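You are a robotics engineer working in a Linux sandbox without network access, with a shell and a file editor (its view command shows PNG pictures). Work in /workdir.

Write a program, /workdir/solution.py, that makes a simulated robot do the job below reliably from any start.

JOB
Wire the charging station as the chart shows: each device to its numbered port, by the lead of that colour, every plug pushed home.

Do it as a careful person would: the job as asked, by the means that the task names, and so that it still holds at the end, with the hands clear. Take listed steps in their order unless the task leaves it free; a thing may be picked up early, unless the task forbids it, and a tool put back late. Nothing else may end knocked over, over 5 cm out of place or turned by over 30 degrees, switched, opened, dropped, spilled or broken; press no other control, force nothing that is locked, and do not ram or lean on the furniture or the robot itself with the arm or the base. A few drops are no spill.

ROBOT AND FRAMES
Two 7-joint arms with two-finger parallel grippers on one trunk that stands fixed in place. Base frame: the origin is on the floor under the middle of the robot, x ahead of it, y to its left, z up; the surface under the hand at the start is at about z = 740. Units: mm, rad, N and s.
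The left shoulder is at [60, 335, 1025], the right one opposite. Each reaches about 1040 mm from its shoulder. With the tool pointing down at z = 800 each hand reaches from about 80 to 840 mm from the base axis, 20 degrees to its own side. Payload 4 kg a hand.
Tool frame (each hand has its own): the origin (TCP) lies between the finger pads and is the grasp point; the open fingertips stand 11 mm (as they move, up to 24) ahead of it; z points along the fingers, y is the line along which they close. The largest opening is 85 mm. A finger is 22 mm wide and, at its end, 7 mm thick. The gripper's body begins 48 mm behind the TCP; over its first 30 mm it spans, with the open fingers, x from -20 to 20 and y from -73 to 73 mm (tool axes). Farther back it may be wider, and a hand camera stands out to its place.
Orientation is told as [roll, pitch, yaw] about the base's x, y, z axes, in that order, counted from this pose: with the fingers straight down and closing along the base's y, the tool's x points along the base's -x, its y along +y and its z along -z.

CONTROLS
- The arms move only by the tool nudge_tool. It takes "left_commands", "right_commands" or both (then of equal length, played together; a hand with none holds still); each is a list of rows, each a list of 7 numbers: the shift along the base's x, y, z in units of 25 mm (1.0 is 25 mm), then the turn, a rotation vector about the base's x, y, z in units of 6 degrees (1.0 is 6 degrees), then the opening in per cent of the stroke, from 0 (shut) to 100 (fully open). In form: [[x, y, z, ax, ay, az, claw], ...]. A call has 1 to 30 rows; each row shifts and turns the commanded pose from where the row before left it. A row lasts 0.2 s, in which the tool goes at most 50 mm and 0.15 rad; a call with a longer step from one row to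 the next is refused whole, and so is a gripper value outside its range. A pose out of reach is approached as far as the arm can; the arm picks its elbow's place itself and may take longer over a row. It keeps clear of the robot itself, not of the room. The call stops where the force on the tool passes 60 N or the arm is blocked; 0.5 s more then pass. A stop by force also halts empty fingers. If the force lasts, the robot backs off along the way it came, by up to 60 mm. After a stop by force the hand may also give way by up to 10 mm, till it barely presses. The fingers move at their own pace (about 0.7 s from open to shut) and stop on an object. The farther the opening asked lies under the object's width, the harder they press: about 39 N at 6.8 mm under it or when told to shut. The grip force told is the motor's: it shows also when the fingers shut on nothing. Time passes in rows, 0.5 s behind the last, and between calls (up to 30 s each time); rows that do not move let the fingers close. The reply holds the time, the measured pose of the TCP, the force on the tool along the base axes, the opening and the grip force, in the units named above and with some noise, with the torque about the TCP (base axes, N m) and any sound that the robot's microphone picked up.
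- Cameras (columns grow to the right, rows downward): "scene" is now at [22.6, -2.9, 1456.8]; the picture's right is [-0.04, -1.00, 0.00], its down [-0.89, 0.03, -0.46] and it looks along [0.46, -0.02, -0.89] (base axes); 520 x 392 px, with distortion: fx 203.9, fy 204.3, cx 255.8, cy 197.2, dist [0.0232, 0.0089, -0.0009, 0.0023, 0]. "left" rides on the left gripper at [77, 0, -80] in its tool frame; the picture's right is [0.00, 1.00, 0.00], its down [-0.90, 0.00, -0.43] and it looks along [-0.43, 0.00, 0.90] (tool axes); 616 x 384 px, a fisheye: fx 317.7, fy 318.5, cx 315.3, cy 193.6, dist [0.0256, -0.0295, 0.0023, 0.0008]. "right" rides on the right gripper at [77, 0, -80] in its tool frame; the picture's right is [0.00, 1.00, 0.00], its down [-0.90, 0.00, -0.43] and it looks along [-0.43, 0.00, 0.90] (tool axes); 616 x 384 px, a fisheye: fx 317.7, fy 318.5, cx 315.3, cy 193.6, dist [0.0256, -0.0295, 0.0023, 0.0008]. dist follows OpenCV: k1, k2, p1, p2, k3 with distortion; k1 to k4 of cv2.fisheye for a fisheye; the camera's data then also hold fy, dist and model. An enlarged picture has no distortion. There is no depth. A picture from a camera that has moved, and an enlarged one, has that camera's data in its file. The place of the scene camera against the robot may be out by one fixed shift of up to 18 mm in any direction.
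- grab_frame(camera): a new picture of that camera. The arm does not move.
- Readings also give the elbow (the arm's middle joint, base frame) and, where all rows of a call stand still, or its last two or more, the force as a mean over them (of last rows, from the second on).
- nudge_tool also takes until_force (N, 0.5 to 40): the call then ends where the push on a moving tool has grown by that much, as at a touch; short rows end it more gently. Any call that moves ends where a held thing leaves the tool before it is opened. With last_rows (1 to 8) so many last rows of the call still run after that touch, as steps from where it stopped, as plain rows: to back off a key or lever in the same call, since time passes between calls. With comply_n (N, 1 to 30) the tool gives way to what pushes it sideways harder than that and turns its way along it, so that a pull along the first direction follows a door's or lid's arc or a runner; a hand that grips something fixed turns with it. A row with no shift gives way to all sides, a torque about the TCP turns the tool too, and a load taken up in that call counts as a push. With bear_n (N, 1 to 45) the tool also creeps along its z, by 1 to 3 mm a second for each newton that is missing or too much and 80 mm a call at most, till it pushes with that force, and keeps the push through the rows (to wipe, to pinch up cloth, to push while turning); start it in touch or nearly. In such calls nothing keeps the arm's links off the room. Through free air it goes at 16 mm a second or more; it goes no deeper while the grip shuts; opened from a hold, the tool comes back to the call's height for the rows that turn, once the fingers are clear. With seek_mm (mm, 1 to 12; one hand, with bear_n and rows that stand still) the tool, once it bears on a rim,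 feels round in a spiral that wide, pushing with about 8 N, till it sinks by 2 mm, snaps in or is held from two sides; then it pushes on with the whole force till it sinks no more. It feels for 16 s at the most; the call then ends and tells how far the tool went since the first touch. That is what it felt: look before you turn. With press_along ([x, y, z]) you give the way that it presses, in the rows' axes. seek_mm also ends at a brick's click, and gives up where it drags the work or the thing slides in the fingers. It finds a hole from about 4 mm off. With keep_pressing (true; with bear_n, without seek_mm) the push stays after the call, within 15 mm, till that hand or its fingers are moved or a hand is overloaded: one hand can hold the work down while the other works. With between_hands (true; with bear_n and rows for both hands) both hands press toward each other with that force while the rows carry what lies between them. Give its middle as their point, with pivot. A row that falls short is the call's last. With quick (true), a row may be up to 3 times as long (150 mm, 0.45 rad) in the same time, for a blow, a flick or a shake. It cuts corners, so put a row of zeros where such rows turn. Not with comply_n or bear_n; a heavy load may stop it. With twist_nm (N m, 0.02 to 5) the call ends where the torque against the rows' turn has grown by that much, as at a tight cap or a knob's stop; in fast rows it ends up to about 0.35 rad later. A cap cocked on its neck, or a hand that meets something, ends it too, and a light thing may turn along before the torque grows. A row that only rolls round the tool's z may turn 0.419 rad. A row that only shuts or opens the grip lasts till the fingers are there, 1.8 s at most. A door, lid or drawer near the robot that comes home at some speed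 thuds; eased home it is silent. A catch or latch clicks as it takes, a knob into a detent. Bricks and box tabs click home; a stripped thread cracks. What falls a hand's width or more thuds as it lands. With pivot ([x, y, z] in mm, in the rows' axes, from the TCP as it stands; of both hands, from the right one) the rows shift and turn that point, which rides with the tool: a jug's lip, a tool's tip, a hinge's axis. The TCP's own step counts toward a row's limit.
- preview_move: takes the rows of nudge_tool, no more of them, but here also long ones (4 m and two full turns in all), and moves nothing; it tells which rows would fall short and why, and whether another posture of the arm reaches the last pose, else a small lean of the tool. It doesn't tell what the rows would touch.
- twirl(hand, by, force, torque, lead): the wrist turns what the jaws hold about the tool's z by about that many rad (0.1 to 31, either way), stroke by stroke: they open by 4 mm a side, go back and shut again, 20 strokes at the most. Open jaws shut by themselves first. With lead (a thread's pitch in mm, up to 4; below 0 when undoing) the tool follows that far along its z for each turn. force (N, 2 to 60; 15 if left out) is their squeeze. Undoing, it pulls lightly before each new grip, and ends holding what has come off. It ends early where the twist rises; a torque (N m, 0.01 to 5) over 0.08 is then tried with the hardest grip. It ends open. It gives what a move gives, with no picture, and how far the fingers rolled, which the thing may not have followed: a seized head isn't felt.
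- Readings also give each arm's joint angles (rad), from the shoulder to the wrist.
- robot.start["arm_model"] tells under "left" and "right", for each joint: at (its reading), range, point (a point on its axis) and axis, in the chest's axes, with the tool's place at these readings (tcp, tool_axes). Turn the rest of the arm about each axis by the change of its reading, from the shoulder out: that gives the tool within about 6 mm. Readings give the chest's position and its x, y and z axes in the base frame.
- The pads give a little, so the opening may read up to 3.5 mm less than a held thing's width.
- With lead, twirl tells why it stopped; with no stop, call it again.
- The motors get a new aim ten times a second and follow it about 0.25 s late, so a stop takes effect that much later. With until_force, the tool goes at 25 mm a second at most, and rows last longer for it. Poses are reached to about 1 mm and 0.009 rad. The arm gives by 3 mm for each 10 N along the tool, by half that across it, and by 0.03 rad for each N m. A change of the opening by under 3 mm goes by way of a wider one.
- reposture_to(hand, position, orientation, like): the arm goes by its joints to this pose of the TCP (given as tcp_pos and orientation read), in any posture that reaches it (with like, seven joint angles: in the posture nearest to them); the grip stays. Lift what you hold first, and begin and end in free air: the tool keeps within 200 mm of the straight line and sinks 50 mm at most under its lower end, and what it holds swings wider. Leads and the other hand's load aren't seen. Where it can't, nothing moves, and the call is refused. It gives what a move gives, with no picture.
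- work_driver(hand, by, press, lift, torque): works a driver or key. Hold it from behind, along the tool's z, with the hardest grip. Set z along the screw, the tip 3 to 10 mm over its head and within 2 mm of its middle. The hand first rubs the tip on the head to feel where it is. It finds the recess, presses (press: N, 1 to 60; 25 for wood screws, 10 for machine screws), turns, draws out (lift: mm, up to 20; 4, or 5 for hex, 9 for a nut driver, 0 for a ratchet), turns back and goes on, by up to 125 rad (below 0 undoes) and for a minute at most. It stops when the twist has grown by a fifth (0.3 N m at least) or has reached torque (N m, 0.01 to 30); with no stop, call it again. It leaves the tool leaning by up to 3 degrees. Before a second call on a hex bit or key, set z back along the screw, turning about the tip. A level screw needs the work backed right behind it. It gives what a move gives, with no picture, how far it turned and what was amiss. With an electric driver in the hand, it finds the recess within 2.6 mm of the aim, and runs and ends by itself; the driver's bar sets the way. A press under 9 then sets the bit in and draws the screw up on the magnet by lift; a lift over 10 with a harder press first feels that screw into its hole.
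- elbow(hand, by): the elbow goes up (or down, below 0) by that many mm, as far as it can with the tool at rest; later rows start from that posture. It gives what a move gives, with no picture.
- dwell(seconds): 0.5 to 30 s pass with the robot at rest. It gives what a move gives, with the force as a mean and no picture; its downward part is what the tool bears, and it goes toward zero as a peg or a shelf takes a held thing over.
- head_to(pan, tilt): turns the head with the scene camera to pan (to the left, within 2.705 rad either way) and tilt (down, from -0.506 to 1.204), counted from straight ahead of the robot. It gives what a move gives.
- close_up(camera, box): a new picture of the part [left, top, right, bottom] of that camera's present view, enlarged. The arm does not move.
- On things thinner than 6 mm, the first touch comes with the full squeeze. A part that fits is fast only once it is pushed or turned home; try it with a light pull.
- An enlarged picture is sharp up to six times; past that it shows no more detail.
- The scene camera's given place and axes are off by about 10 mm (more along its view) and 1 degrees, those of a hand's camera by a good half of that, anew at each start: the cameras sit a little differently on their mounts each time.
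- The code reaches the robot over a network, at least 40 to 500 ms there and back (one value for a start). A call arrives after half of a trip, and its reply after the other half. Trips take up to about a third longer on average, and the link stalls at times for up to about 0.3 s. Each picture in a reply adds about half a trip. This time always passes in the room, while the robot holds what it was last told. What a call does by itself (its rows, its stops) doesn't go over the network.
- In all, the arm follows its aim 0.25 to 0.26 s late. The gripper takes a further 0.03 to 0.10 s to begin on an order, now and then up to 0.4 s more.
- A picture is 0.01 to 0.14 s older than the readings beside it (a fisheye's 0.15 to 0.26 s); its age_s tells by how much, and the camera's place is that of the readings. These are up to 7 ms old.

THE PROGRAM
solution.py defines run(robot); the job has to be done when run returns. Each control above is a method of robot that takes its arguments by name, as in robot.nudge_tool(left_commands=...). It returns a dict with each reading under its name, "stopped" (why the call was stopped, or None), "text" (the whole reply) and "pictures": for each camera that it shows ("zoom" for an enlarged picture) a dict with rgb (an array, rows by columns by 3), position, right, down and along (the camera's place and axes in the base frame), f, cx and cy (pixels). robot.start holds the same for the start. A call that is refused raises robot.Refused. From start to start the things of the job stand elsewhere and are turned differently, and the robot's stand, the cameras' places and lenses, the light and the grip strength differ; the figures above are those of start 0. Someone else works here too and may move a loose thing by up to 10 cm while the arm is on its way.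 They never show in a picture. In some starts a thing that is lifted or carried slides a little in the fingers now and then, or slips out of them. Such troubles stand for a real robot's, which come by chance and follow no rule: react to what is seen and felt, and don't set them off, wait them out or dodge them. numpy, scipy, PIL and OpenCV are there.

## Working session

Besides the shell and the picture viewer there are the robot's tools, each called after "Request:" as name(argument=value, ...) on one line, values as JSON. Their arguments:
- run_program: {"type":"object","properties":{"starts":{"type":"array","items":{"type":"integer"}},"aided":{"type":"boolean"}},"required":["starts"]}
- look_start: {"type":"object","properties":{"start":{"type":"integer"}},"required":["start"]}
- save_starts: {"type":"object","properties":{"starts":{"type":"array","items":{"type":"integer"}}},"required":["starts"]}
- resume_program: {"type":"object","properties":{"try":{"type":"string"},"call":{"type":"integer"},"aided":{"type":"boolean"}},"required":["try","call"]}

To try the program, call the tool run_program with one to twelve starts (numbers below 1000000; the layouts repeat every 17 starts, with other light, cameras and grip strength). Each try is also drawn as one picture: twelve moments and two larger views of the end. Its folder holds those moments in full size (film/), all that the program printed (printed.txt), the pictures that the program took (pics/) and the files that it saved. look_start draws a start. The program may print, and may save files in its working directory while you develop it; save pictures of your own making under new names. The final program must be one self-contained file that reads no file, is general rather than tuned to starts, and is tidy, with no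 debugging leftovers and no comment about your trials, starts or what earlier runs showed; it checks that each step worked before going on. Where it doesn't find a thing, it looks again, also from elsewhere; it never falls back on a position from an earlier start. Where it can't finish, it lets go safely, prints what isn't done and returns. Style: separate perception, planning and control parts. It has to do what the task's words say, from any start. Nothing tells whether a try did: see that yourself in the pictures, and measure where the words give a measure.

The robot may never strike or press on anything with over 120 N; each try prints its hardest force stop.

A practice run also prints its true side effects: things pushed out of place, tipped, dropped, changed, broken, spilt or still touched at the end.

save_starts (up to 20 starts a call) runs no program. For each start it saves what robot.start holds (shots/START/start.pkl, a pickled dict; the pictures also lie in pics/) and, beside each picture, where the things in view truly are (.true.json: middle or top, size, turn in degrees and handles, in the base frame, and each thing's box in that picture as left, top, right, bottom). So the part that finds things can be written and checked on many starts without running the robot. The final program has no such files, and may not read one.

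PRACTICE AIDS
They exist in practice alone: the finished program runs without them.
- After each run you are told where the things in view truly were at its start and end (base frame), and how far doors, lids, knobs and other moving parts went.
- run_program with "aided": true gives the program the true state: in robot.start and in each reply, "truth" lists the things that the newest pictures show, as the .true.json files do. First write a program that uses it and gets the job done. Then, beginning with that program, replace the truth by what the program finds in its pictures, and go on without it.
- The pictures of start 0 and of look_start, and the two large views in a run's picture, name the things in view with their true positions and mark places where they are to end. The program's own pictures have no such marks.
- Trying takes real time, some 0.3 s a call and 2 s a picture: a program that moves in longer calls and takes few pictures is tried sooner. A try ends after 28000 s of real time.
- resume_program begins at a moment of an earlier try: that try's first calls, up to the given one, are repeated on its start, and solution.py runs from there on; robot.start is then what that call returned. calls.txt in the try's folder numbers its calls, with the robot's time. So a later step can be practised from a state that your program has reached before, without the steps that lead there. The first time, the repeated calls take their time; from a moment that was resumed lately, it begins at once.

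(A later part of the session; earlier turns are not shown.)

```bash
cd /workdir; ls; ls dev; wc -l dev/p*.py; cat dev/build.sh
```

```text
__pycache__
dev
pics
runs
shots
solution.py
start0
tmp
base0.py
base1.py
brief.sh
build.sh
exp_collect.py
exp_naive.py
lib.py
mont.py
ov.py
p00_head.py
p10_camera.py
p20_ports.py
p30_leads.py
p40_chart.py
p50_held.py
p60_survey.py
p65_plan.py
p70_arm.py
p80_job.py
s_hold.py
steps.sh
sub.py
t_cal.py
t_cal2.py
t_chart.py
t_col.py
t_first.py
t_held.py
t_look.py
t_plan.py
t_plug.py
t_top.py
t_x.py
v_all.py
v_first.py
v_log.py
v_pick.py
v_sv.py
x_move.py
x_reach.py
x_relay.py
x_trace.py
   79 dev/p00_head.py
   98 dev/p10_camera.py
  115 dev/p20_ports.py
  163 dev/p30_leads.py
  103 dev/p40_chart.py
   53 dev/p50_held.py
  105 dev/p60_survey.py
  425 dev/p65_plan.py
  144 dev/p70_arm.py
  575 dev/p80_job.py
 1860 total
#!/bin/bash
# build.sh [extra files]: concatenates the parts (and extras) into solution.py
cd /workdir
python3 - "$@" <<'P'
import sys,glob
parts=[open(f).read().strip('\n') for f in sorted(glob.glob('dev/p[0-9]*_*.py'))+sys.argv[1:]]
open('solution.py','w').write('\n\n\n'.join(parts)+'\n')
P
python3 -m py_compile solution.py && wc -l solution.py
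```

```bash
cd /workdir; cat dev/p80_job.py
```

```text
# ----------------------------------------------------------------------------
# Control: finding the station
# ----------------------------------------------------------------------------

HEAD_POSES = ((0.0, 1.0), (0.25, 0.9), (-0.25, 0.9), (0.0, 1.15), (0.0, 0.75))
# Viewpoints of a left hand: distance, elevation, and the tool's yaw, pitch and roll.
CHARGER_VIEWPOINTS = ((200, 0.62, 0.0, -0.55, 0.0), (185, 0.75, -0.25, -0.35, 0.0), (185, 0.75, 0.55, -0.35, 0.0),
                      (185, 0.75, 0.0, -0.35, -0.3), (180, 0.86, 0.0, -0.08, 0.0))
DEVICE_VIEWPOINTS = ((175, 0.9, 0.0, -0.1, 0.0), (200, 0.55, 0.0, -0.6, 0.0), (190, 0.7, 0.3, -0.4, 0.0))


def face_corners(middle, yaw, width, height):
    return [middle + left * width / 2 * across(yaw) + up * height / 2 * UP for left in (-1, 1) for up in (-1, 1)]


def sight_charger(rig):
    """Finds the charger's ports with the scene camera; returns the close-up and their pixels in it."""
    for pan, tilt in HEAD_POSES:
        rig.turn_head(pan, tilt)
        area = rig.scene_close_up(place(patch((-230, 230), (-400, 400), 500), np.array([600, 0, TABLE_Z]), 0.0))
        for middle, yaw in charger_candidates(area)[:3]:
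            view = rig.scene_close_up(place(patch((-90, 90), (-150, 150), 500), middle, yaw))
            for guess in sorted(STATION_YAWS, key=lambda guess: abs(guess - yaw / 2)):
                pixels = find_charger_ports(view, middle, guess, 45)
                if pixels is not None:
                    return view, pixels
    raise Trouble("the charger was not found")


def look_from(arm, target, station_yaw, viewpoint, width):
    """A close-up of the upright face round a target, or None if the arm cannot get to the viewpoint."""
    distance, elevation, yaw, pitch, roll = viewpoint
    yaw = station_yaw + arm.side * yaw
    lens = target - distance * (np.cos(elevation) * heading(yaw) - np.sin(elevation) * UP)
    goal = pose(lens - tool_axes(arm.side * roll, pitch, yaw) @ CAMERA_IN_TOOL, yaw, pitch, arm.side * roll)
    if not arm.reaches(goal) or arm.move(goal, settle=2):
        return None
    return arm.look(face_corners(target, station_yaw, width, 90))


def calibrate_hand(arm, middle, yaw):
    """Corrects the hand camera's mount from several views of the charger; returns its ports' middle and yaw."""
    sightings = []
    for viewpoint in CHARGER_VIEWPOINTS:
        view = look_from(arm, middle, yaw, viewpoint, 190 if sightings else 230)
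        pixels = view and find_charger_ports(view, middle, yaw, 15 if sightings else 45)
        if pixels is not None:
            if not sightings:
                middle, yaw = row_pose(view, pixels)
            sightings.append((view, pixels))
    for count in range(len(sightings), 2, -1):
        fits = [fit_charger(some, middle, yaw) for some in combinations(sightings, count)]
        fitted_middle, fitted_yaw, mount, miss = min(fits, key=lambda fit: fit[-1])
        if miss < 1.5:
            arm.mount = mount
            return fitted_middle, fitted_yaw
    raise Trouble(f"the {arm.name} hand did not get a clear sight of the charger")


def find_device_ports(arm, middle, yaw):
    """The ports on the arm's side of the charger as (offset from `middle`, the device's colour)."""
    target = middle + arm.side * (CHARGER_SIZE[1] / 2 + STATION_HALF_WIDTH) / 2 * across(yaw)
    width = STATION_HALF_WIDTH - CHARGER_SIZE[1] / 2
    groups = []
    for viewpoint in DEVICE_VIEWPOINTS:
        view = look_from(arm, target, yaw, viewpoint, width + 20)
        for point, contrast in find_slots(view, target, yaw, (22, width), 6) if view else []:
            if contrast > 0.4:
                group = next((g for g in groups if abs((g[0][1] - point) @ across(yaw)) < 5), None)
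                groups.append([(view, point)]) if group is None else group.append((view, point))
    ports = []
    for group in groups:
        if len(group) > 1:
            views, points = zip(*group)
            point, miss = triangulate(views, points)
            if miss < 1.5 and abs(point[2] - middle[2]) < 4:
                point = np.mean([view.hit(view.project(p), middle, UP) for view, p in group], axis=0)
                ports.append((point - middle, face_colour(views[-1], point, yaw)))
    return ports


def find_wires(rig, middle, yaw):
    """Reads the chart, turning the head if need be."""
    home = rig.head
    try:
        for pan, tilt in (home, *HEAD_POSES[1:]):
            rig.turn_head(pan, tilt)
            for width in (720, 520):
                view = rig.scene_close_up(face_corners(chart_grid(middle, yaw).middle, yaw, width, 300))
                wires = read_chart(view, middle, yaw)
                if wires:
                    return wires
        raise Trouble("the chart could not be read")
    finally:
        rig.turn_head(*home)


def find_station(rig):
    """Measures all ports, reads the chart and registers the scene camera against the hands."""
    view, pixels = sight_charger(rig)
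    middle, yaw = row_pose(view, pixels)
    middles, devices = {}, []
    for arm in rig.arms.values():
        arm.claw = 100.0
        middle, yaw = calibrate_hand(arm, middle, yaw)
        middles[arm.name] = middle
        devices += find_device_ports(arm, middle, yaw)
        arm.park()
    if len(devices) != len(COLOURS):
        raise Trouble(f"{len(devices)} device ports were found")
    devices.sort(key=lambda device: -device[0] @ across(yaw))
    leftward = devices[0][0] - devices[-1][0]
    station = Station(middles, float(np.arctan2(-leftward[0], leftward[1])), [])
    rig.scene_mount = fit_mount(view, pixels, port_row(station.middle, station.yaw, CHARGER_PITCH))

    wires = find_wires(rig, station.middle, station.yaw)
    numbered = port_row(np.zeros(3), station.yaw, CHARGER_PITCH)
    for wire, device in zip(wires, match_devices(wires, [shade for _, shade in devices])):
        station.ports += [Port(f"the charger's port {wire.number}", wire.colour, numbered[wire.number - 1]),
                          Port(f"device {device + 1} from the left", wire.colour, devices[device][0])]
    return station


def take_survey(rig, station):
    near, far = WORK_DEPTH
    halves = [sorted((-side * 30, side * (WORK_HALF_WIDTH + 10))) for side in SIDE.values()]
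    return Survey(station, [rig.scene_close_up(station.on_table(patch((near, far + 45), half, 900))) for half in halves])


# ----------------------------------------------------------------------------
# Control: handling the plugs
# ----------------------------------------------------------------------------

HOVER_Z = TABLE_Z + 120.0
CARRY_Z = TABLE_Z + 80.0
GRIP_Z = TABLE_Z + FINGER_REACH + 1.3
STAND_OFF = 12.0
TIP_AHEAD = BODY_LENGTH / 2 + NOSE_LENGTH
TUG = 5.0
SEATING_FORCE = 6.0
PORT_OPENING = 21.0
TIPPING_ROLL = 0.8
# A lead held by its bend: the rise at which it hangs free, the way up as (share of the shift, rise),
# and the way down as (distance ahead of its spot, rise).
HANGING = 255.0
WAY_UP = ((0.0, 20), (0.27, 110), (0.82, 220))
WAY_DOWN = ((TOUCH_DOWN, 230), (200, 208), (130, 185), (70, 140), (25, 80), (3, 30), (0, 9))


def at_height(place_, z):
    """A point or a pose, moved up or down to z."""
    return np.array([*place_[:2], z, *place_[3:]])


class Handler:
    """Carries out moves with one arm."""

    def __init__(self, arm, station):
        self.arm, self.rig, self.station = arm, arm.rig, station
        self.grey = np.full(3, 120.0)
        self.below = GRIP_Z - TABLE_Z - BODY_HEIGHT / 2
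        self.tipping_side = arm.side

    # The poses of a move

    def hover_pose(self, point, yaw):
        return pose(at_height(point + 47 * heading(yaw), HOVER_Z), yaw)

    def port_pose(self, port, depth, rise=0.0):
        """The hand with a held plug's tip `depth` inside the port."""
        ahead = (depth - TIP_AHEAD - GRIP_BEHIND) * heading(self.station.yaw)
        return pose(self.station.point(port, self.arm.name) + ahead + (self.below + rise) * UP, self.station.yaw)

    def laying_poses(self, grip, spot, turn):
        """Down on to a spot; a plug that is held by its cable is drawn straight on the way."""
        drag = (0.0 if grip.on_body else min(grip.reach, 50.0)) * heading(spot.yaw)
        return [pose(at_height(spot.point + share * drag, z), self.arm.wrist_yaw(spot.yaw + turn))
                for share, z in ((1.0, CARRY_Z), (0.6, GRIP_Z + 16), (0.0, GRIP_Z + 8))]

    def overhead(self, spot):
        """A point over the legs of a lead whose bend is at a spot, drawn in to where the hand gets high up."""
        shoulder = np.append(SHOULDER[self.arm.name], spot.point[2])
        away = spot.point + 110 * heading(spot.yaw) - shoulder
        return shoulder + unit(away) * min(np.linalg.norm(away), HIGH_REACH - 20)

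    def flight(self, point, yaw, bend, spot):
        """The poses that lift a lead which is held at a point near its bend, and those that lay it down on a spot."""
        turn, off_middle = wrap(spot.yaw - bend.yaw), (point - bend.point) * [1, 1, 0]
        goal = spot.point + Rotation.from_rotvec(turn * UP).apply(off_middle)
        top, shift = HANGING + np.linalg.norm(off_middle), self.overhead(bend) - point
        up = [(point + share * shift, rise) for share, rise in (*WAY_UP, (1.0, top))]
        down = [(self.overhead(spot), top)]
        down += [(goal + ahead * heading(spot.yaw), rise) for ahead, rise in ((TOUCH_DOWN, top), *WAY_DOWN)]
        return [[pose(at_height(at, GRIP_Z + rise), course) for at, rise in way]
                for way, course in ((up, yaw), (down, yaw + turn))]

    def turns(self, move):
        """The turns of the hand against a grip that suit a move, the easiest for the wrist first."""
        return sorted((0.0,) if move.port else (0.0, np.pi),
                      key=lambda turn: abs(self.arm.wrist_yaw(move.grip.yaw + turn) - self.arm.side))

    def can_do(self, move, spot, turn):
        yaw = self.arm.wrist_yaw(move.grip.yaw + turn)
        tighter = yaw - self.arm.side * 0.1
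        way = [self.hover_pose(move.grip.point, yaw), pose(at_height(move.grip.point, GRIP_Z - 5), tighter),
               pose(at_height(move.grip.point, CARRY_Z), yaw)]
        if move.port:
            return self.arm.reaches(*way, self.port_pose(move.port, -45, 30), self.port_pose(move.port, 24))
        if move.bend:
            up, down = self.flight(move.grip.point, yaw, move.bend, spot)
            return self.arm.reaches(*way[:2], *up, *down, at_height(down[-1], GRIP_Z - 5))
        return self.arm.reaches(*way, *self.laying_poses(move.grip, spot, turn))

    # Taking hold

    def look_down(self, point, yaw, size):
        """A fine map of the surroundings of a point, from right above it."""
        self.arm.go(self.hover_pose(point, yaw), settle=2)
        view = self.arm.look(place(patch((-size / 2, size / 2), (-size / 2, size / 2), size), point, yaw))
        self.grey = table_grey(view.rgb)
        return TableMap(plan_grid(point, yaw, (size, size), 2.5), [view], 0.45)

    def check_grip(self, grip, turn, fixtures):
        """Looks at the lead from above and returns the grip as it has to be now."""
        colour = grip.end.colour
        level = TABLE_Z + (BODY_HEIGHT - 1 if grip.on_body else CABLE_WIDTH / 2)
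        table = self.look_down(at_height(grip.point, level), self.arm.wrist_yaw(grip.yaw + turn), 100)
        points = {other: table.points_of(other, 0.4 if grip.on_body else 0.6)[::4] for other in COLOURS}
        own, others = points.pop(colour), np.vstack([fixtures, *points.values()])
        if grip.on_body:
            plugs = [plug for plug in table.plugs(colour) if np.linalg.norm(plug.centre - grip.end.point) < 18]
            plug = min(plugs, key=lambda plug: np.linalg.norm(plug.centre - grip.end.point), default=None)
            if plug is None or np.cos(plug.yaw - grip.yaw) < 0.85:
                raise Trouble(f"the {colour} plug is not where it was seen")
            end = End(colour, plug, grip.end.line)
            forced = Grip(end, plug.centre - GRIP_BEHIND * heading(plug.yaw), plug.yaw, BODY_OPENINGS[-1], GRIP_BEHIND)
            grip = body_grip(self.station, end, own, others, BODY_WIDTH + 1) or (forced if grip.crowded else None)
        else:
            near = own[np.linalg.norm((own - grip.point)[:, :2], axis=1) < 10]
            if len(near) < 20:
                raise Trouble(f"the {colour} cable is not where it was seen")
            point = near.mean(axis=0)
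            grip = next((replace(grip, point=point, opening=opening) for opening in CABLE_OPENINGS
                         if fingers_fit(point, grip.yaw, opening, CABLE_WIDTH + 6, own, others)),
                        replace(grip, point=point) if grip.crowded else None)
        if grip is None:
            raise Trouble(f"there is no room for the fingers at the {colour} lead")
        return grip

    def feel_down(self, goal):
        """Goes down towards a pose, and on till something is touched; returns whether it was."""
        near = shifted(goal, 9 * UP)
        return bool(self.arm.aim[2] > near[2] and self.arm.move(near, step=5, until_force=3)
                    or self.arm.move(shifted(goal, -9 * UP), step=1.5, until_force=3))

    def take(self, grip, turn):
        """Closes the fingers on the lead, their tips just off the table.  Returns
        whether the plug is held squarely enough for a port."""
        arm = self.arm
        over = pose(at_height(grip.point, CARRY_Z), arm.aim[5] + wrap(grip.yaw + turn - arm.aim[5]))
        arm.claw = grip.opening / STROKE * 100
        arm.go(over, at_height(over, GRIP_Z + 38), step=25)
        touched = self.feel_down(at_height(over, GRIP_Z))
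        surface = arm.measured[2] - FINGER_REACH
        if surface > TABLE_Z + 10:
            raise Trouble("the fingers met something above the table")
        arm.go(at_height(over, arm.measured[2] + (1.3 if grip.on_body else 0.7)))
        arm.set_opening(0)
        self.below = arm.measured[2] - surface - BODY_HEIGHT / 2
        low, high = (BODY_HEIGHT - 2, BODY_WIDTH + 1.4) if grip.on_body else (1.0, CABLE_WIDTH + 2)
        if not low < arm.width < high:
            arm.set_opening(max(grip.opening, arm.width + 5))
            raise Trouble(f"the fingers did not close on the {grip.end.colour} lead alone")
        return touched and surface < TABLE_Z + 2.5 and arm.width > BODY_WIDTH - 1.5

    # Laying down

    def carry(self, *waypoints):
        """Lifts what is held, away from the ports, and moves on with it; stops if the lead tugs."""
        start = self.arm.aim
        if self.station.local(start[:3])[0] > -50:
            start = shifted(start, 8 * UP - 20 * heading(self.station.yaw))
        self.arm.go(start, at_height(start, CARRY_Z), *waypoints, step=20, until_force=TUG)

    def lay(self, grip, spot, turn):
        arm = self.arm
        if not grip.on_body and self.station.local(grip.point)[0] > HAND_DEPTH[0] + 55:
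            arm.go(shifted(arm.aim, 8 * UP - 35 * heading(grip.yaw)), step=20, until_force=TUG)
        self.carry(*self.laying_poses(grip, spot, turn))
        if grip.on_body and arm.width < (BODY_HEIGHT + BODY_WIDTH) / 2:
            self.tip_over()
        else:
            self.put_down()

    def lift_over(self, grip, bend, spot):
        """Lifts a lead by its bend till it hangs free, and lays it out straight."""
        up, down = self.flight(grip.point, self.arm.aim[5], bend, spot)
        self.arm.go(*up, step=20, until_force=TUG)
        self.arm.go(*down[:2], step=25, settle=4)
        self.arm.go(*down[2:], step=18)
        self.put_down()
        self.leave(grip.end.colour)

    def leave(self, colour):
        """Rises from a bend that was laid down.  A narrow loop may cling to a finger; then that turns edgeways."""
        arm, laid = self.arm, self.arm.aim
        point = at_height(laid[:3], TABLE_Z + CABLE_WIDTH / 2)
        for turn in (1.4, -1.4, 0.0):
            self.rise()
            if distance_to(self.look_down(point, laid[5], 80).points_of(colour, 0.6), point[None])[0] < 20:
                return
            low = at_height(laid, GRIP_Z + 10)
            turned = pose(low[:3], laid[5] + turn)
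            if arm.reaches(low, turned):
                arm.go(at_height(laid, HOVER_Z), low, turned, step=20, until_force=TUG)

    def put_down(self):
        self.feel_down(at_height(self.arm.aim, GRIP_Z))
        self.arm.set_opening(self.arm.width + 12)

    def tip_over(self):
        """Lets go of a plug that is held on its edge, so far rolled that it falls flat."""
        arm = self.arm
        for side in (self.tipping_side, -self.tipping_side):
            rolled = pose(at_height(arm.aim[:3] - side * 15 * across(arm.aim[5]), GRIP_Z + 20), arm.aim[5],
                          roll=side * TIPPING_ROLL)
            if arm.reaches(rolled, at_height(rolled, GRIP_Z - 5)):
                self.tipping_side = -side
                arm.go(at_height(arm.aim, GRIP_Z + 20), rolled)
                self.feel_down(at_height(rolled, GRIP_Z))
                arm.go(shifted(arm.aim, 4 * UP))
                arm.set_opening(arm.width + 10)
                arm.move(shifted(arm.aim, 20 * hand_axes(arm.aim)[:, 2]), step=5, until_force=TUG)
                return
        self.put_down()

    def rise(self):
        """Lifts the hand, and opens it wide as soon as it is above the cables, so that nothing stays in it."""
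        arm = self.arm
        if arm.aim[2] < CARRY_Z:
            arm.move(at_height(arm.aim, arm.aim[2] + 22), step=5, until_force=3)
        arm.set_opening(max(arm.width, 46))
        arm.move(pose(at_height(arm.aim[:3], max(arm.aim[2], HOVER_Z)), arm.aim[5]), step=25)

    def withdraw(self):
        """Lifts the hand clear, laying down first what it may still hold, and parks it."""
        arm = self.arm
        if arm.claw == 0 and arm.width > 1.0:
            depth = self.station.local(arm.aim[:3])[0]
            if depth > -85:
                arm.move(shifted(arm.aim, -(85 + depth) * heading(self.station.yaw)), step=5, until_force=2 * TUG)
            self.put_down()
        self.rise()
        arm.park()

    # Plugging in

    def see_hold(self, colour):
        hand = self.arm.measured
        ahead, left, up = hand_axes(hand).T
        view = self.arm.look([hand[:3] + x * ahead + y * left - self.below * up for x in (-28, 55) for y in (-16, 16)])
        return view, measure_hold(view, hand, colour, self.below, self.grey)

    def line_up(self, port):
        """Sees the plug and the port in one picture.  Returns the pose that
        puts the tip in the port's mouth, or None if the plug sits badly."""
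        arm, yaw = self.arm, self.station.yaw
        view, hold = self.see_hold(port.colour)
        if hold is None or not -0.16 < hold.pitch < 0.2 or not -4 < hold.ahead - GRIP_BEHIND < 5.5:
            return None
        mouth = at_height(self.station.point(port, arm.name), TABLE_Z + PORT_RISE)
        for point, contrast in find_slots(view, mouth, yaw, (15, 20), 1):
            if contrast > 0.3:
                mouth = view.hit(view.project(point), mouth, UP)
        tilt = hold.pitch if abs(hold.pitch) > 0.05 else 0.0
        tip = np.array([hold.ahead + TIP_AHEAD * np.cos(tilt), hold.left, -hold.below - TIP_AHEAD * np.sin(tilt)])
        return pose(mouth - hand_axes(pose(mouth, yaw, -tilt)) @ tip, yaw, -tilt)

    def depth(self, mouth):
        return float((self.arm.measured[:3] - mouth[:3]) @ heading(self.station.yaw))

    def push_home(self, mouth):
        """Pushes till the plug snaps in or stands firm at its full depth; returns whether it did."""
        self.rig.sounds.clear()
        for force in (16.0, 21.0):
            way = (14 + 0.7 * force) * heading(self.station.yaw)
            self.arm.move(shifted(self.arm.aim, way), step=1.0, until_force=force)
            if self.rig.heard("snap"):
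                return self.bear_on()
            if self.depth(mouth) < 2.5:
                return False
        return self.depth(mouth) > NOSE_LENGTH - 1.0 and self.bear_on()

    def bear_on(self):
        """Holds the plug against the bottom of its port, ready for the fingers to open; returns whether it is there."""
        forward = heading(self.station.yaw)
        for _ in range(6):
            self.arm.move(shifted(self.arm.aim, 1.5 * forward), settle=3)
            if self.arm.reading("ft_force") @ forward < -SEATING_FORCE:
                return True
        return False

    def release(self):
        """Opens the fingers while they bear on the plug, and then takes the push off."""
        held = self.arm.measured
        self.arm.set_opening(max(PORT_OPENING, self.arm.width + 6))
        self.arm.move(shifted(held, -heading(self.station.yaw)))

    def insert(self, port):
        """Brings the held plug to the port and pushes it home; returns whether that worked."""
        arm, forward = self.arm, heading(self.station.yaw)
        centring = 0.25 * ((arm.camera().origin - arm.measured[:3]) @ across(arm.aim[5])) * across(self.station.yaw)
        self.carry(self.port_pose(port, -45, 30), self.port_pose(port, -STAND_OFF - 12))
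        arm.go(shifted(self.port_pose(port, -STAND_OFF), centring), step=6, settle=2)
        for rise in (0.0, 1.7, -1.7):
            mouth = self.line_up(port)
            if mouth is None:
                return False
            mouth = shifted(mouth, rise * UP)
            arm.go(shifted(mouth, -5 * forward), step=4, settle=2)
            error = (arm.aim - arm.measured)[:3]
            arm.go(shifted(arm.aim, 2 * forward + error - (error @ forward) * forward), step=2)
            if self.push_home(mouth):
                return True
            arm.go(shifted(mouth, -STAND_OFF * forward + centring - rise * UP), step=4, settle=2)
        return False

    # Whole moves

    def carry_out(self, move, spot, turn, planner):
        """Returns whether the move did what it was meant to."""
        self.arm.claw = move.grip.opening / STROKE * 100
        grip = self.check_grip(move.grip, turn, planner.survey.fixtures)
        square = self.take(grip, turn)
        if move.bend:
            self.lift_over(grip, move.bend, spot)
            return True
        if move.port and square and self.insert(move.port):
            self.release()
            move.port.home = True
            return True
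        if move.port:
            spot = next((spot for spot in planner.free_spots(move.grip, planner.before(move.port))
                         if self.arm.reaches(*self.laying_poses(grip, spot, turn))), None)
            if spot is None:
                raise Trouble("there is no room to lay the plug down")
        self.lay(grip, spot, turn)
        return move.port is None

    def inspect(self, port):
        """The plug in a port as seen from above, or None."""
        yaw = self.station.yaw
        seat = self.station.point(port, self.arm.name) - BODY_LENGTH / 2 * heading(yaw)
        table = self.look_down(seat + (BODY_HEIGHT / 2 - 1) * UP, yaw, 80)
        fitting = [plug for plug in table.plugs(port.colour)
                   if np.linalg.norm((plug.centre - seat)[:2]) < 14 and np.cos(plug.yaw - yaw) > 0.85]
        return fitting[0] if fitting else None

    def make_sure(self, port):
        """Looks at a plug in its port and presses it home once more.  One that will not go home stays in the hand."""
        arm, yaw = self.arm, self.station.yaw
        arm.claw = PORT_OPENING / STROKE * 100
        plug = self.inspect(port)
        if plug is None:
            port.home = False
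            raise Trouble(f"no {port.colour} plug shows in {port.name}")
        gap = (self.station.point(port, arm.name) - plug.centre) @ heading(yaw) - BODY_LENGTH / 2
        port.home = port.home and gap < 1.5 and abs(wrap(plug.yaw - yaw)) < 0.1
        grip = pose(at_height(plug.centre - GRIP_BEHIND * heading(yaw), GRIP_Z + PORT_RISE - BODY_HEIGHT / 2), yaw)
        arm.go(shifted(grip, 60 * UP), shifted(grip, 25 * UP), step=25)
        arm.go(grip, step=4, settle=1, until_force=3)
        arm.set_opening(0)
        if abs(arm.width - BODY_WIDTH) < 2.5:
            mouth = shifted(grip, (gap - NOSE_LENGTH - 1.0) * heading(yaw))
            port.home = self.bear_on() if port.home else self.push_home(mouth)
            if not port.home:
                raise Trouble(f"the {port.colour} plug does not go home in {port.name}")
        self.release()
        self.rise()


# ----------------------------------------------------------------------------
# The job
# ----------------------------------------------------------------------------

MOST_STEPS = 60


class Job:
    def __init__(self, rig, station):
        self.rig, self.station = rig, station
        self.planner = Planner(station)
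        self.handlers = [Handler(arm, station) for arm in rig.arms.values()]

    def nearest_first(self, *points):
        return sorted(self.handlers, key=lambda handler: max(
            np.linalg.norm(point[:2] - SHOULDER[handler.arm.name]) for point in points))

    def choose(self, survey):
        """The planner's best move that a hand can reach, as (handler, move, spot, turn of the hand)."""
        for move in self.planner.moves(survey):
            for spot in [None] if move.port else move.spots:
                goal = self.station.point(move.port) if move.port else spot.point
                for handler in self.nearest_first(move.grip.point, goal):
                    for turn in handler.turns(move):
                        if handler.can_do(move, spot, turn):
                            return handler, move, spot, turn
        return None

    @staticmethod
    def attempt(action, *arguments):
        """Runs an action and returns its result, or False if it ran into trouble."""
        try:
            return action(*arguments)
        except Trouble as trouble:
            print(f"Trying again: {trouble}.")
            return False

    def check_ports(self, ports):
        for handler in self.handlers:
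            own = [port for port in ports if self.nearest_first(self.station.point(port))[0] is handler]
            for port in sorted(own, key=lambda port: -handler.arm.side * port.offset @ across(self.station.yaw)):
                if self.attempt(handler.make_sure, port) is False:
                    self.attempt(handler.withdraw)
            self.attempt(handler.arm.park)

    def work(self):
        """Looks, makes one move and looks again, until all plugs have been seen to be home."""
        checked, other_views = False, list(HEAD_POSES[1:])
        for _ in range(MOST_STEPS):
            survey = take_survey(self.rig, self.station)
            unsure = [port for port in self.station.ports if port.occupied and not port.home]
            if all(port.home for port in self.station.ports):
                if checked:
                    return
                self.check_ports(self.station.ports)
                checked = True
                continue
            checked = False
            choice = self.attempt(self.choose, survey)
            if choice:
                handler, move, spot, turn = choice
                self.planner.note(move, spot, self.attempt(handler.carry_out, move, spot, turn, self.planner))
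                self.attempt(handler.withdraw)
            elif unsure:
                self.check_ports(unsure)
            elif other_views:
                self.rig.turn_head(*other_views.pop(0))
                self.planner.setbacks.clear()
            else:
                return


def run(robot):
    rig = Rig(robot)
    station = None
    try:
        for attempts_left in (2, 1, 0):
            for arm in rig.arms.values():
                arm.park()
            try:
                station = find_station(rig)
                break
            except Trouble:
                if not attempts_left:
                    raise
        Job(rig, station).work()
    except Trouble as trouble:
        print(f"Stopped: {trouble}.")
    if station is None:
        print("Not done: nothing is wired.")
        return
    undone = [f"the {port.colour} plug is not home in {port.name}" for port in station.ports if not port.home]
    print(f"Not done: {'; '.join(undone)}." if undone else "All eight plugs are home.")
```

```bash
cd /workdir; cat dev/p00_head.py dev/p70_arm.py dev/x_trace.py
```

```text
"""Wires the charging station as its chart shows.

Perception turns pictures into ports, plugs and cables; planning picks the next
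move so that no lead is laid over a loose plug; control carries the moves out
and checks each one by sight, sound and feel.  Units: mm, rad, N.
"""
from dataclasses import dataclass, field, replace
from itertools import combinations

import cv2
import numpy as np
from scipy import ndimage
from scipy.optimize import least_squares, linear_sum_assignment, minimize
from scipy.spatial import cKDTree
from scipy.spatial.transform import Rotation

# ----------------------------------------------------------------------------
# The robot and the shapes of the things
# ----------------------------------------------------------------------------

HANDS = ("left", "right")
SIDE = {"left": 1.0, "right": -1.0}
SHOULDER = {"left": np.array([60.0, 335.0]), "right": np.array([60.0, -335.0])}
TOOL_DOWN = np.diag([-1.0, 1.0, -1.0])
CAMERA_IN_TOOL = np.array([77.0, 0.0, -80.0])
CAMERA_AXES_IN_TOOL = np.array([[0.0, -0.9026, -0.4305], [1.0, 0.0, 0.0], [0.0, -0.4305, 0.9026]])
FINGER_REACH = 23.9
FINGER_WIDTH = 22.0
FINGER_THICKNESS = 7.0
STROKE = 85.0
WRIST_MIDDLE = np.radians(90)
# How far from its shoulder a hand that points down can be: near the table, and at the shoulder's height.
LOW_REACH, HIGH_REACH = (242.0, 725.0), 662.0
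PARK_POSITION, PARK_YAW = np.array([320.0, 540.0, 990.0]), 0.6
PARK_JOINTS = [-1.7, 0.6, -1.6, 1.9, 0.6, 1.3, 2.5]
UP = np.array([0.0, 0.0, 1.0])

TABLE_Z = 740.0
COLOURS = ("red", "yellow", "green", "blue")
BODY_LENGTH, BODY_WIDTH, BODY_HEIGHT = 24.0, 12.0, 8.0
BODY_ROUNDING = 0.65
NOSE_LENGTH = 7.0
CABLE_WIDTH = 4.0
LEAD_LENGTH = 400.0
PORT_SIZE = (9.0, 3.4)
PORT_RISE = 28.0
CHARGER_PORTS = 4
CHARGER_PITCH = 36.0
CHARGER_SIZE = (75.0, 150.0, 50.0)
CHART_BEHIND = 175.0
STATION_HALF_WIDTH = 290.0
STATION_YAWS = np.linspace(-0.45, 0.45, 7)

# From the ports' faces: the part of the table that is watched, where plugs are laid and where fingers may come down.
WORK_DEPTH, WORK_HALF_WIDTH = (-400.0, -8.0), 430.0
PLUG_DEPTH = (-258.0, -66.0)
HAND_DEPTH = (-298.0, -60.0)


def heading(yaw):
    return np.array([np.cos(yaw), np.sin(yaw), 0.0])


def across(yaw):
    return np.array([-np.sin(yaw), np.cos(yaw), 0.0])


def wrap(angle):
    return (angle + np.pi) % (2 * np.pi) - np.pi


def unit(vector):
    return vector / max(np.linalg.norm(vector), 1e-9)


def tool_axes(roll, pitch, yaw):
    return Rotation.from_euler("xyz", [roll, pitch, yaw]).as_matrix() @ TOOL_DOWN



# ----------------------------------------------------------------------------
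# Control: the robot and its arms
# ----------------------------------------------------------------------------

class Trouble(Exception):
    """A step did not work; the program looks again and plans anew."""


def pose(position, yaw=0.0, pitch=0.0, roll=0.0):
    return np.array([*position, roll, pitch, yaw], float)


def shifted(base, shift):
    return base + np.array([*shift, 0.0, 0.0, 0.0])


class Rig:
    """The robot with its latest readings."""

    def __init__(self, robot):
        self.robot = robot
        self.readings = dict(robot.start)
        self.sounds = []
        self.arms = {name: Arm(self, name) for name in HANDS}
        self.scene_mount = np.zeros(6)
        self.head = self.scene = None

    def call(self, control, **arguments):
        try:
            reply = getattr(self.robot, control)(**arguments)
        except self.robot.Refused as refusal:
            raise Trouble(f"{control} was refused: {refusal}") from refusal
        self.readings.update(reply)
        self.sounds += [line for line in reply["text"].splitlines() if line.startswith("heard")]
        return reply

    def heard(self, sound):
        return any(sound in line for line in self.sounds)

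    def enlarge(self, camera, whole, points, mount):
        """A close-up of the part of the view `whole` that holds the points."""
        pixels = whole.project(points)
        size = np.array(whole.picture["rgb"].shape[1::-1])
        low = np.clip(pixels.min(axis=0), 0, size - 40)
        high = np.clip(pixels.max(axis=0), low + 40, size)
        reply = self.call("close_up", camera=camera, box=[int(round(edge)) for edge in (*low, *high)])
        return View(reply["pictures"]["zoom"], mount)

    def turn_head(self, pan, tilt):
        if self.head != (pan, tilt):
            self.call("head_to", pan=pan, tilt=tilt)
            self.call("dwell", seconds=0.5)
            self.head, self.scene = (pan, tilt), self.call("grab_frame", camera="scene")["pictures"]["scene"]

    def scene_close_up(self, points):
        return self.enlarge("scene", View(self.scene, self.scene_mount), points, self.scene_mount)


class Arm:
    """One arm.  Poses are [x, y, z, roll, pitch, yaw]; the yaw is not wrapped,
    so that the wrist turns the way on which it has room."""

    def __init__(self, rig, name):
        self.rig, self.name, self.side = rig, name, SIDE[name]
        self.mount = np.zeros(6)
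        self.aim = pose((0, 0, 0), self.side * WRIST_MIDDLE)
        self.aim = self.measured
        self.claw = self.width / STROKE * 100

    def reading(self, key):
        return np.array(self.rig.readings[f"{self.name}_{key}"], float)

    @property
    def measured(self):
        now = np.concatenate([self.reading("tcp_pos"), self.reading("orientation")])
        now[5] = self.aim[5] + wrap(now[5] - self.aim[5])
        return now

    @property
    def width(self):
        return float(self.reading("grip_width"))

    def wrist_yaw(self, yaw):
        return self.side * WRIST_MIDDLE + wrap(yaw - self.side * WRIST_MIDDLE)

    def rows(self, waypoints, step, turn):
        rows, start = [], self.aim
        for goal in waypoints:
            count = int(np.ceil(max(np.linalg.norm(goal[:3] - start[:3]) / step,
                                    np.linalg.norm(goal[3:] - start[3:]) / turn, 1)))
            way = np.linspace(start, goal, count + 1)
            for before, after in zip(way, way[1:]):
                rotation = Rotation.from_matrix(tool_axes(*after[3:]) @ tool_axes(*before[3:]).T)
                rows.append([*((after[:3] - before[:3]) / 25), *(np.degrees(rotation.as_rotvec()) / 6),
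                             np.clip(self.claw, 0, 100)])
            start = goal
        return [[float(value) for value in row] for row in rows]

    def move(self, *waypoints, step=40.0, settle=0, **options):
        """Goes through the waypoints; returns why it was stopped, or None."""
        rows = self.rows([*waypoints, *[waypoints[-1]] * settle], step, 0.13)
        for first in range(0, len(rows), 30):
            reply = self.rig.call("nudge_tool", **{f"{self.name}_commands": rows[first:first + 30]}, **options)
            if reply["stopped"] or "out of reach" in reply["text"]:
                self.aim = self.measured
                return reply["stopped"] or "out of reach"
        self.aim = waypoints[-1]
        return None

    def go(self, *waypoints, **options):
        """A move that has to arrive."""
        stopped = self.move(*waypoints, **options)
        if stopped:
            raise Trouble(f"the {self.name} arm did not arrive: {stopped}")

    def set_opening(self, millimetres):
        self.claw = millimetres / STROKE * 100
        self.move(self.aim, settle=2)

    def reaches(self, *waypoints):
        rows = self.rows(waypoints, 200.0, 0.8)
        return "every row is in reach" in self.rig.call("preview_move", **{f"{self.name}_commands": rows})["text"]

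    def park(self):
        """Takes the arm out of the scene camera's view, in a posture from which it reaches the most."""
        goal = pose(PARK_POSITION * [1, self.side, 1], self.side * PARK_YAW)
        if self.move(goal) or np.abs(self.reading("joint angles") - PARK_JOINTS).max() > 0.8:
            self.rig.call("reposture_to", hand=self.name, position=goal[:3].tolist(), orientation=goal[3:].tolist(),
                          like=PARK_JOINTS)
            self.aim = goal
            self.aim = self.measured

    def camera(self):
        """The hand camera's whole view from where the arm stands, without a picture."""
        now = self.measured
        axes = tool_axes(*now[3:])
        right, down, along = (axes @ CAMERA_AXES_IN_TOOL).T
        picture = dict(self.rig.robot.start["pictures"][self.name], position=now[:3] + axes @ CAMERA_IN_TOOL,
                       right=right, down=down, along=along)
        return View(picture, self.mount)

    def look(self, points):
        return self.rig.enlarge(self.name, self.camera(), points, self.mount)
import pickle, traceback, time
np.set_printoptions(precision=2, suppress=True, linewidth=200)
TXT=[]; LOG=[]; RIG=[]
def _t(): return RIG[0].readings['time_s'] if RIG else 0
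def T(*a): TXT.append(f"{_t():6.1f} "+' '.join(str(x) for x in a))
_print=print
def print(*a): T('PRINT',*a); (_print(*a) if not str(a[0]).startswith('Trying') else None)
_call=Rig.call; NC=[0]
def call(self,control,**kw):
    if not RIG: RIG.append(self)
    r=_call(self,control,**kw); NC[0]+=1
    if control=='nudge_tool':
        h='left' if 'left_commands' in kw else 'right'
        snd=[l for l in r['text'].splitlines() if l.startswith('heard')]
        T(f'   #{NC[0]}',h[0],r[h+'_tcp_pos'],r[h+'_orientation'],'F',r[h+'_ft_force'],'w',r[h+'_grip_width'],kw.get('until_force',''),(r['stopped'] or '').replace('the force on the tool changed by as much as was asked','FORCE')[:90].split(';')[0],*snd)
    elif control=='preview_move' and 'every row' not in r['text']: T('   preview',r['text'][:110])
    elif control=='reposture_to': T('   reposture',kw['hand'],r['stopped'])
    elif control=='close_up': LOG.append(dict(kind='pic',t=_t(),n=NC[0],cam=kw['camera'],pic=r['pictures']['zoom'],read={k:v for k,v in self.readings.items() if k not in('pictures','arm_model')}))
    return r
Rig.call=call
def spy(owner,name,fmt):
    f=getattr(owner,name) if owner else globals()[name]
    def g(*a,**k):
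        r=f(*a,**k); T(name,fmt(r,*a)); return r
    setattr(owner,name,g) if owner else globals().__setitem__(name,g)
def _sv(r,rig,st):
    LOG.append(dict(kind='survey',t=_t(),n=NC[0],station=dict(middles=st.middles,yaw=st.yaw,ports=[dict(vars(p)) for p in st.ports]),mount=rig.scene_mount,mounts={h:a.mount for h,a in rig.arms.items()}))
    return f'#{NC[0]} '+''.join(p.colour[0].upper() if p.home else (p.colour[0] if p.occupied else '.') for p in sorted(st.ports,key=lambda p:-p.offset[1]))+' '+' '.join(f"{c[0]}{np.int32(st.local(e.point))}{int(np.degrees(e.plug.yaw)) if e.plug else '?'}" for c in COLOURS for e in r.ends[c])
spy(None,'take_survey',_sv)
def _ch(r,job,sv):
    if r is None: return None
    h,m,spot,turn=r; LOG.append(dict(kind='choice',point=m.grip.point,goal=spot.point if spot else job.station.point(m.port)))
    return f"{h.arm.name} {m.grip.end.colour} {np.int32(job.station.local(m.grip.point))} reach {m.grip.reach} open {m.grip.opening} -> {m.port.name if m.port else (np.int32(job.station.local(spot.point)).tolist(),round(float(spot.yaw),2))}{' LIFT' if m.bend else ''}{' CROWDED' if m.grip.crowded else ''} turn {turn:.1f}"
spy(Job,'choose',_ch)
spy(None,'fit_charger',lambda r,*a:f'{len(a[0])} {r}')
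spy(None,'find_station',lambda r,*a:f'{r.middles} {r.yaw:.4f} '+' '.join(f'{p.colour[0]}{p.offset}' for p in r.ports))
spy(None,'measure_hold',lambda r,*a:r and np.array([r.ahead,r.left,r.below,r.pitch]))
spy(Handler,'line_up',lambda r,h,p:r is not None and f'{r} vs plan {(r-h.port_pose(p,0))[:3]} slots {SL[-1]}')
spy(Handler,'check_grip',lambda r,h,g,*a:f'{r.point-g.point} {wrap(r.yaw-g.yaw):.2f} open {r.opening}')
spy(Handler,'depth',lambda r,*a:round(r,2))
spy(Handler,'inspect',lambda r,h,p:f'{p.name} {r and (r.centre-h.station.point(p,h.arm.name))[:2]} {r and round(r.score,2)}')
SL=[]; _fs=find_slots
def find_slots(*a):
    r=_fs(*a); SL.append([round(c,2) for _,c in r]); return r
import os
MOST_STEPS=26
_fst=find_station
def find_station(rig):
    if rig.robot.start['time_s']>0:
        d,n=open('/workdir/tmp/resume.txt').read().split()
        e=[e for e in pickle.load(open(f'/workdir/runs/{d}/log.pkl','rb')) if e['kind']=='survey' and e['n']<=int(n)][-1]; s=e['station']
        rig.scene_mount=e['mount']
        for h,m in e['mounts'].items(): rig.arms[h].mount=m
        rig.turn_head(*HEAD_POSES[0])
        return Station(s['middles'],s['yaw'],[Port(**p) for p in s['ports']])
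    return _fst(rig)
_run=run
def run(robot):
    if robot.start['time_s']>0:
        pics={h:robot.grab_frame(camera=h)['pictures'][h] for h in HANDS}
        robot.start.update(robot.dwell(seconds=0.5)); robot.start['pictures']=pics
    try: _run(robot)
    except Exception: T(traceback.format_exc()); raise
    finally:
        open('log.txt','w').write('\n'.join(TXT)+'\n'); pickle.dump(LOG,open('log.pkl','wb'))
```

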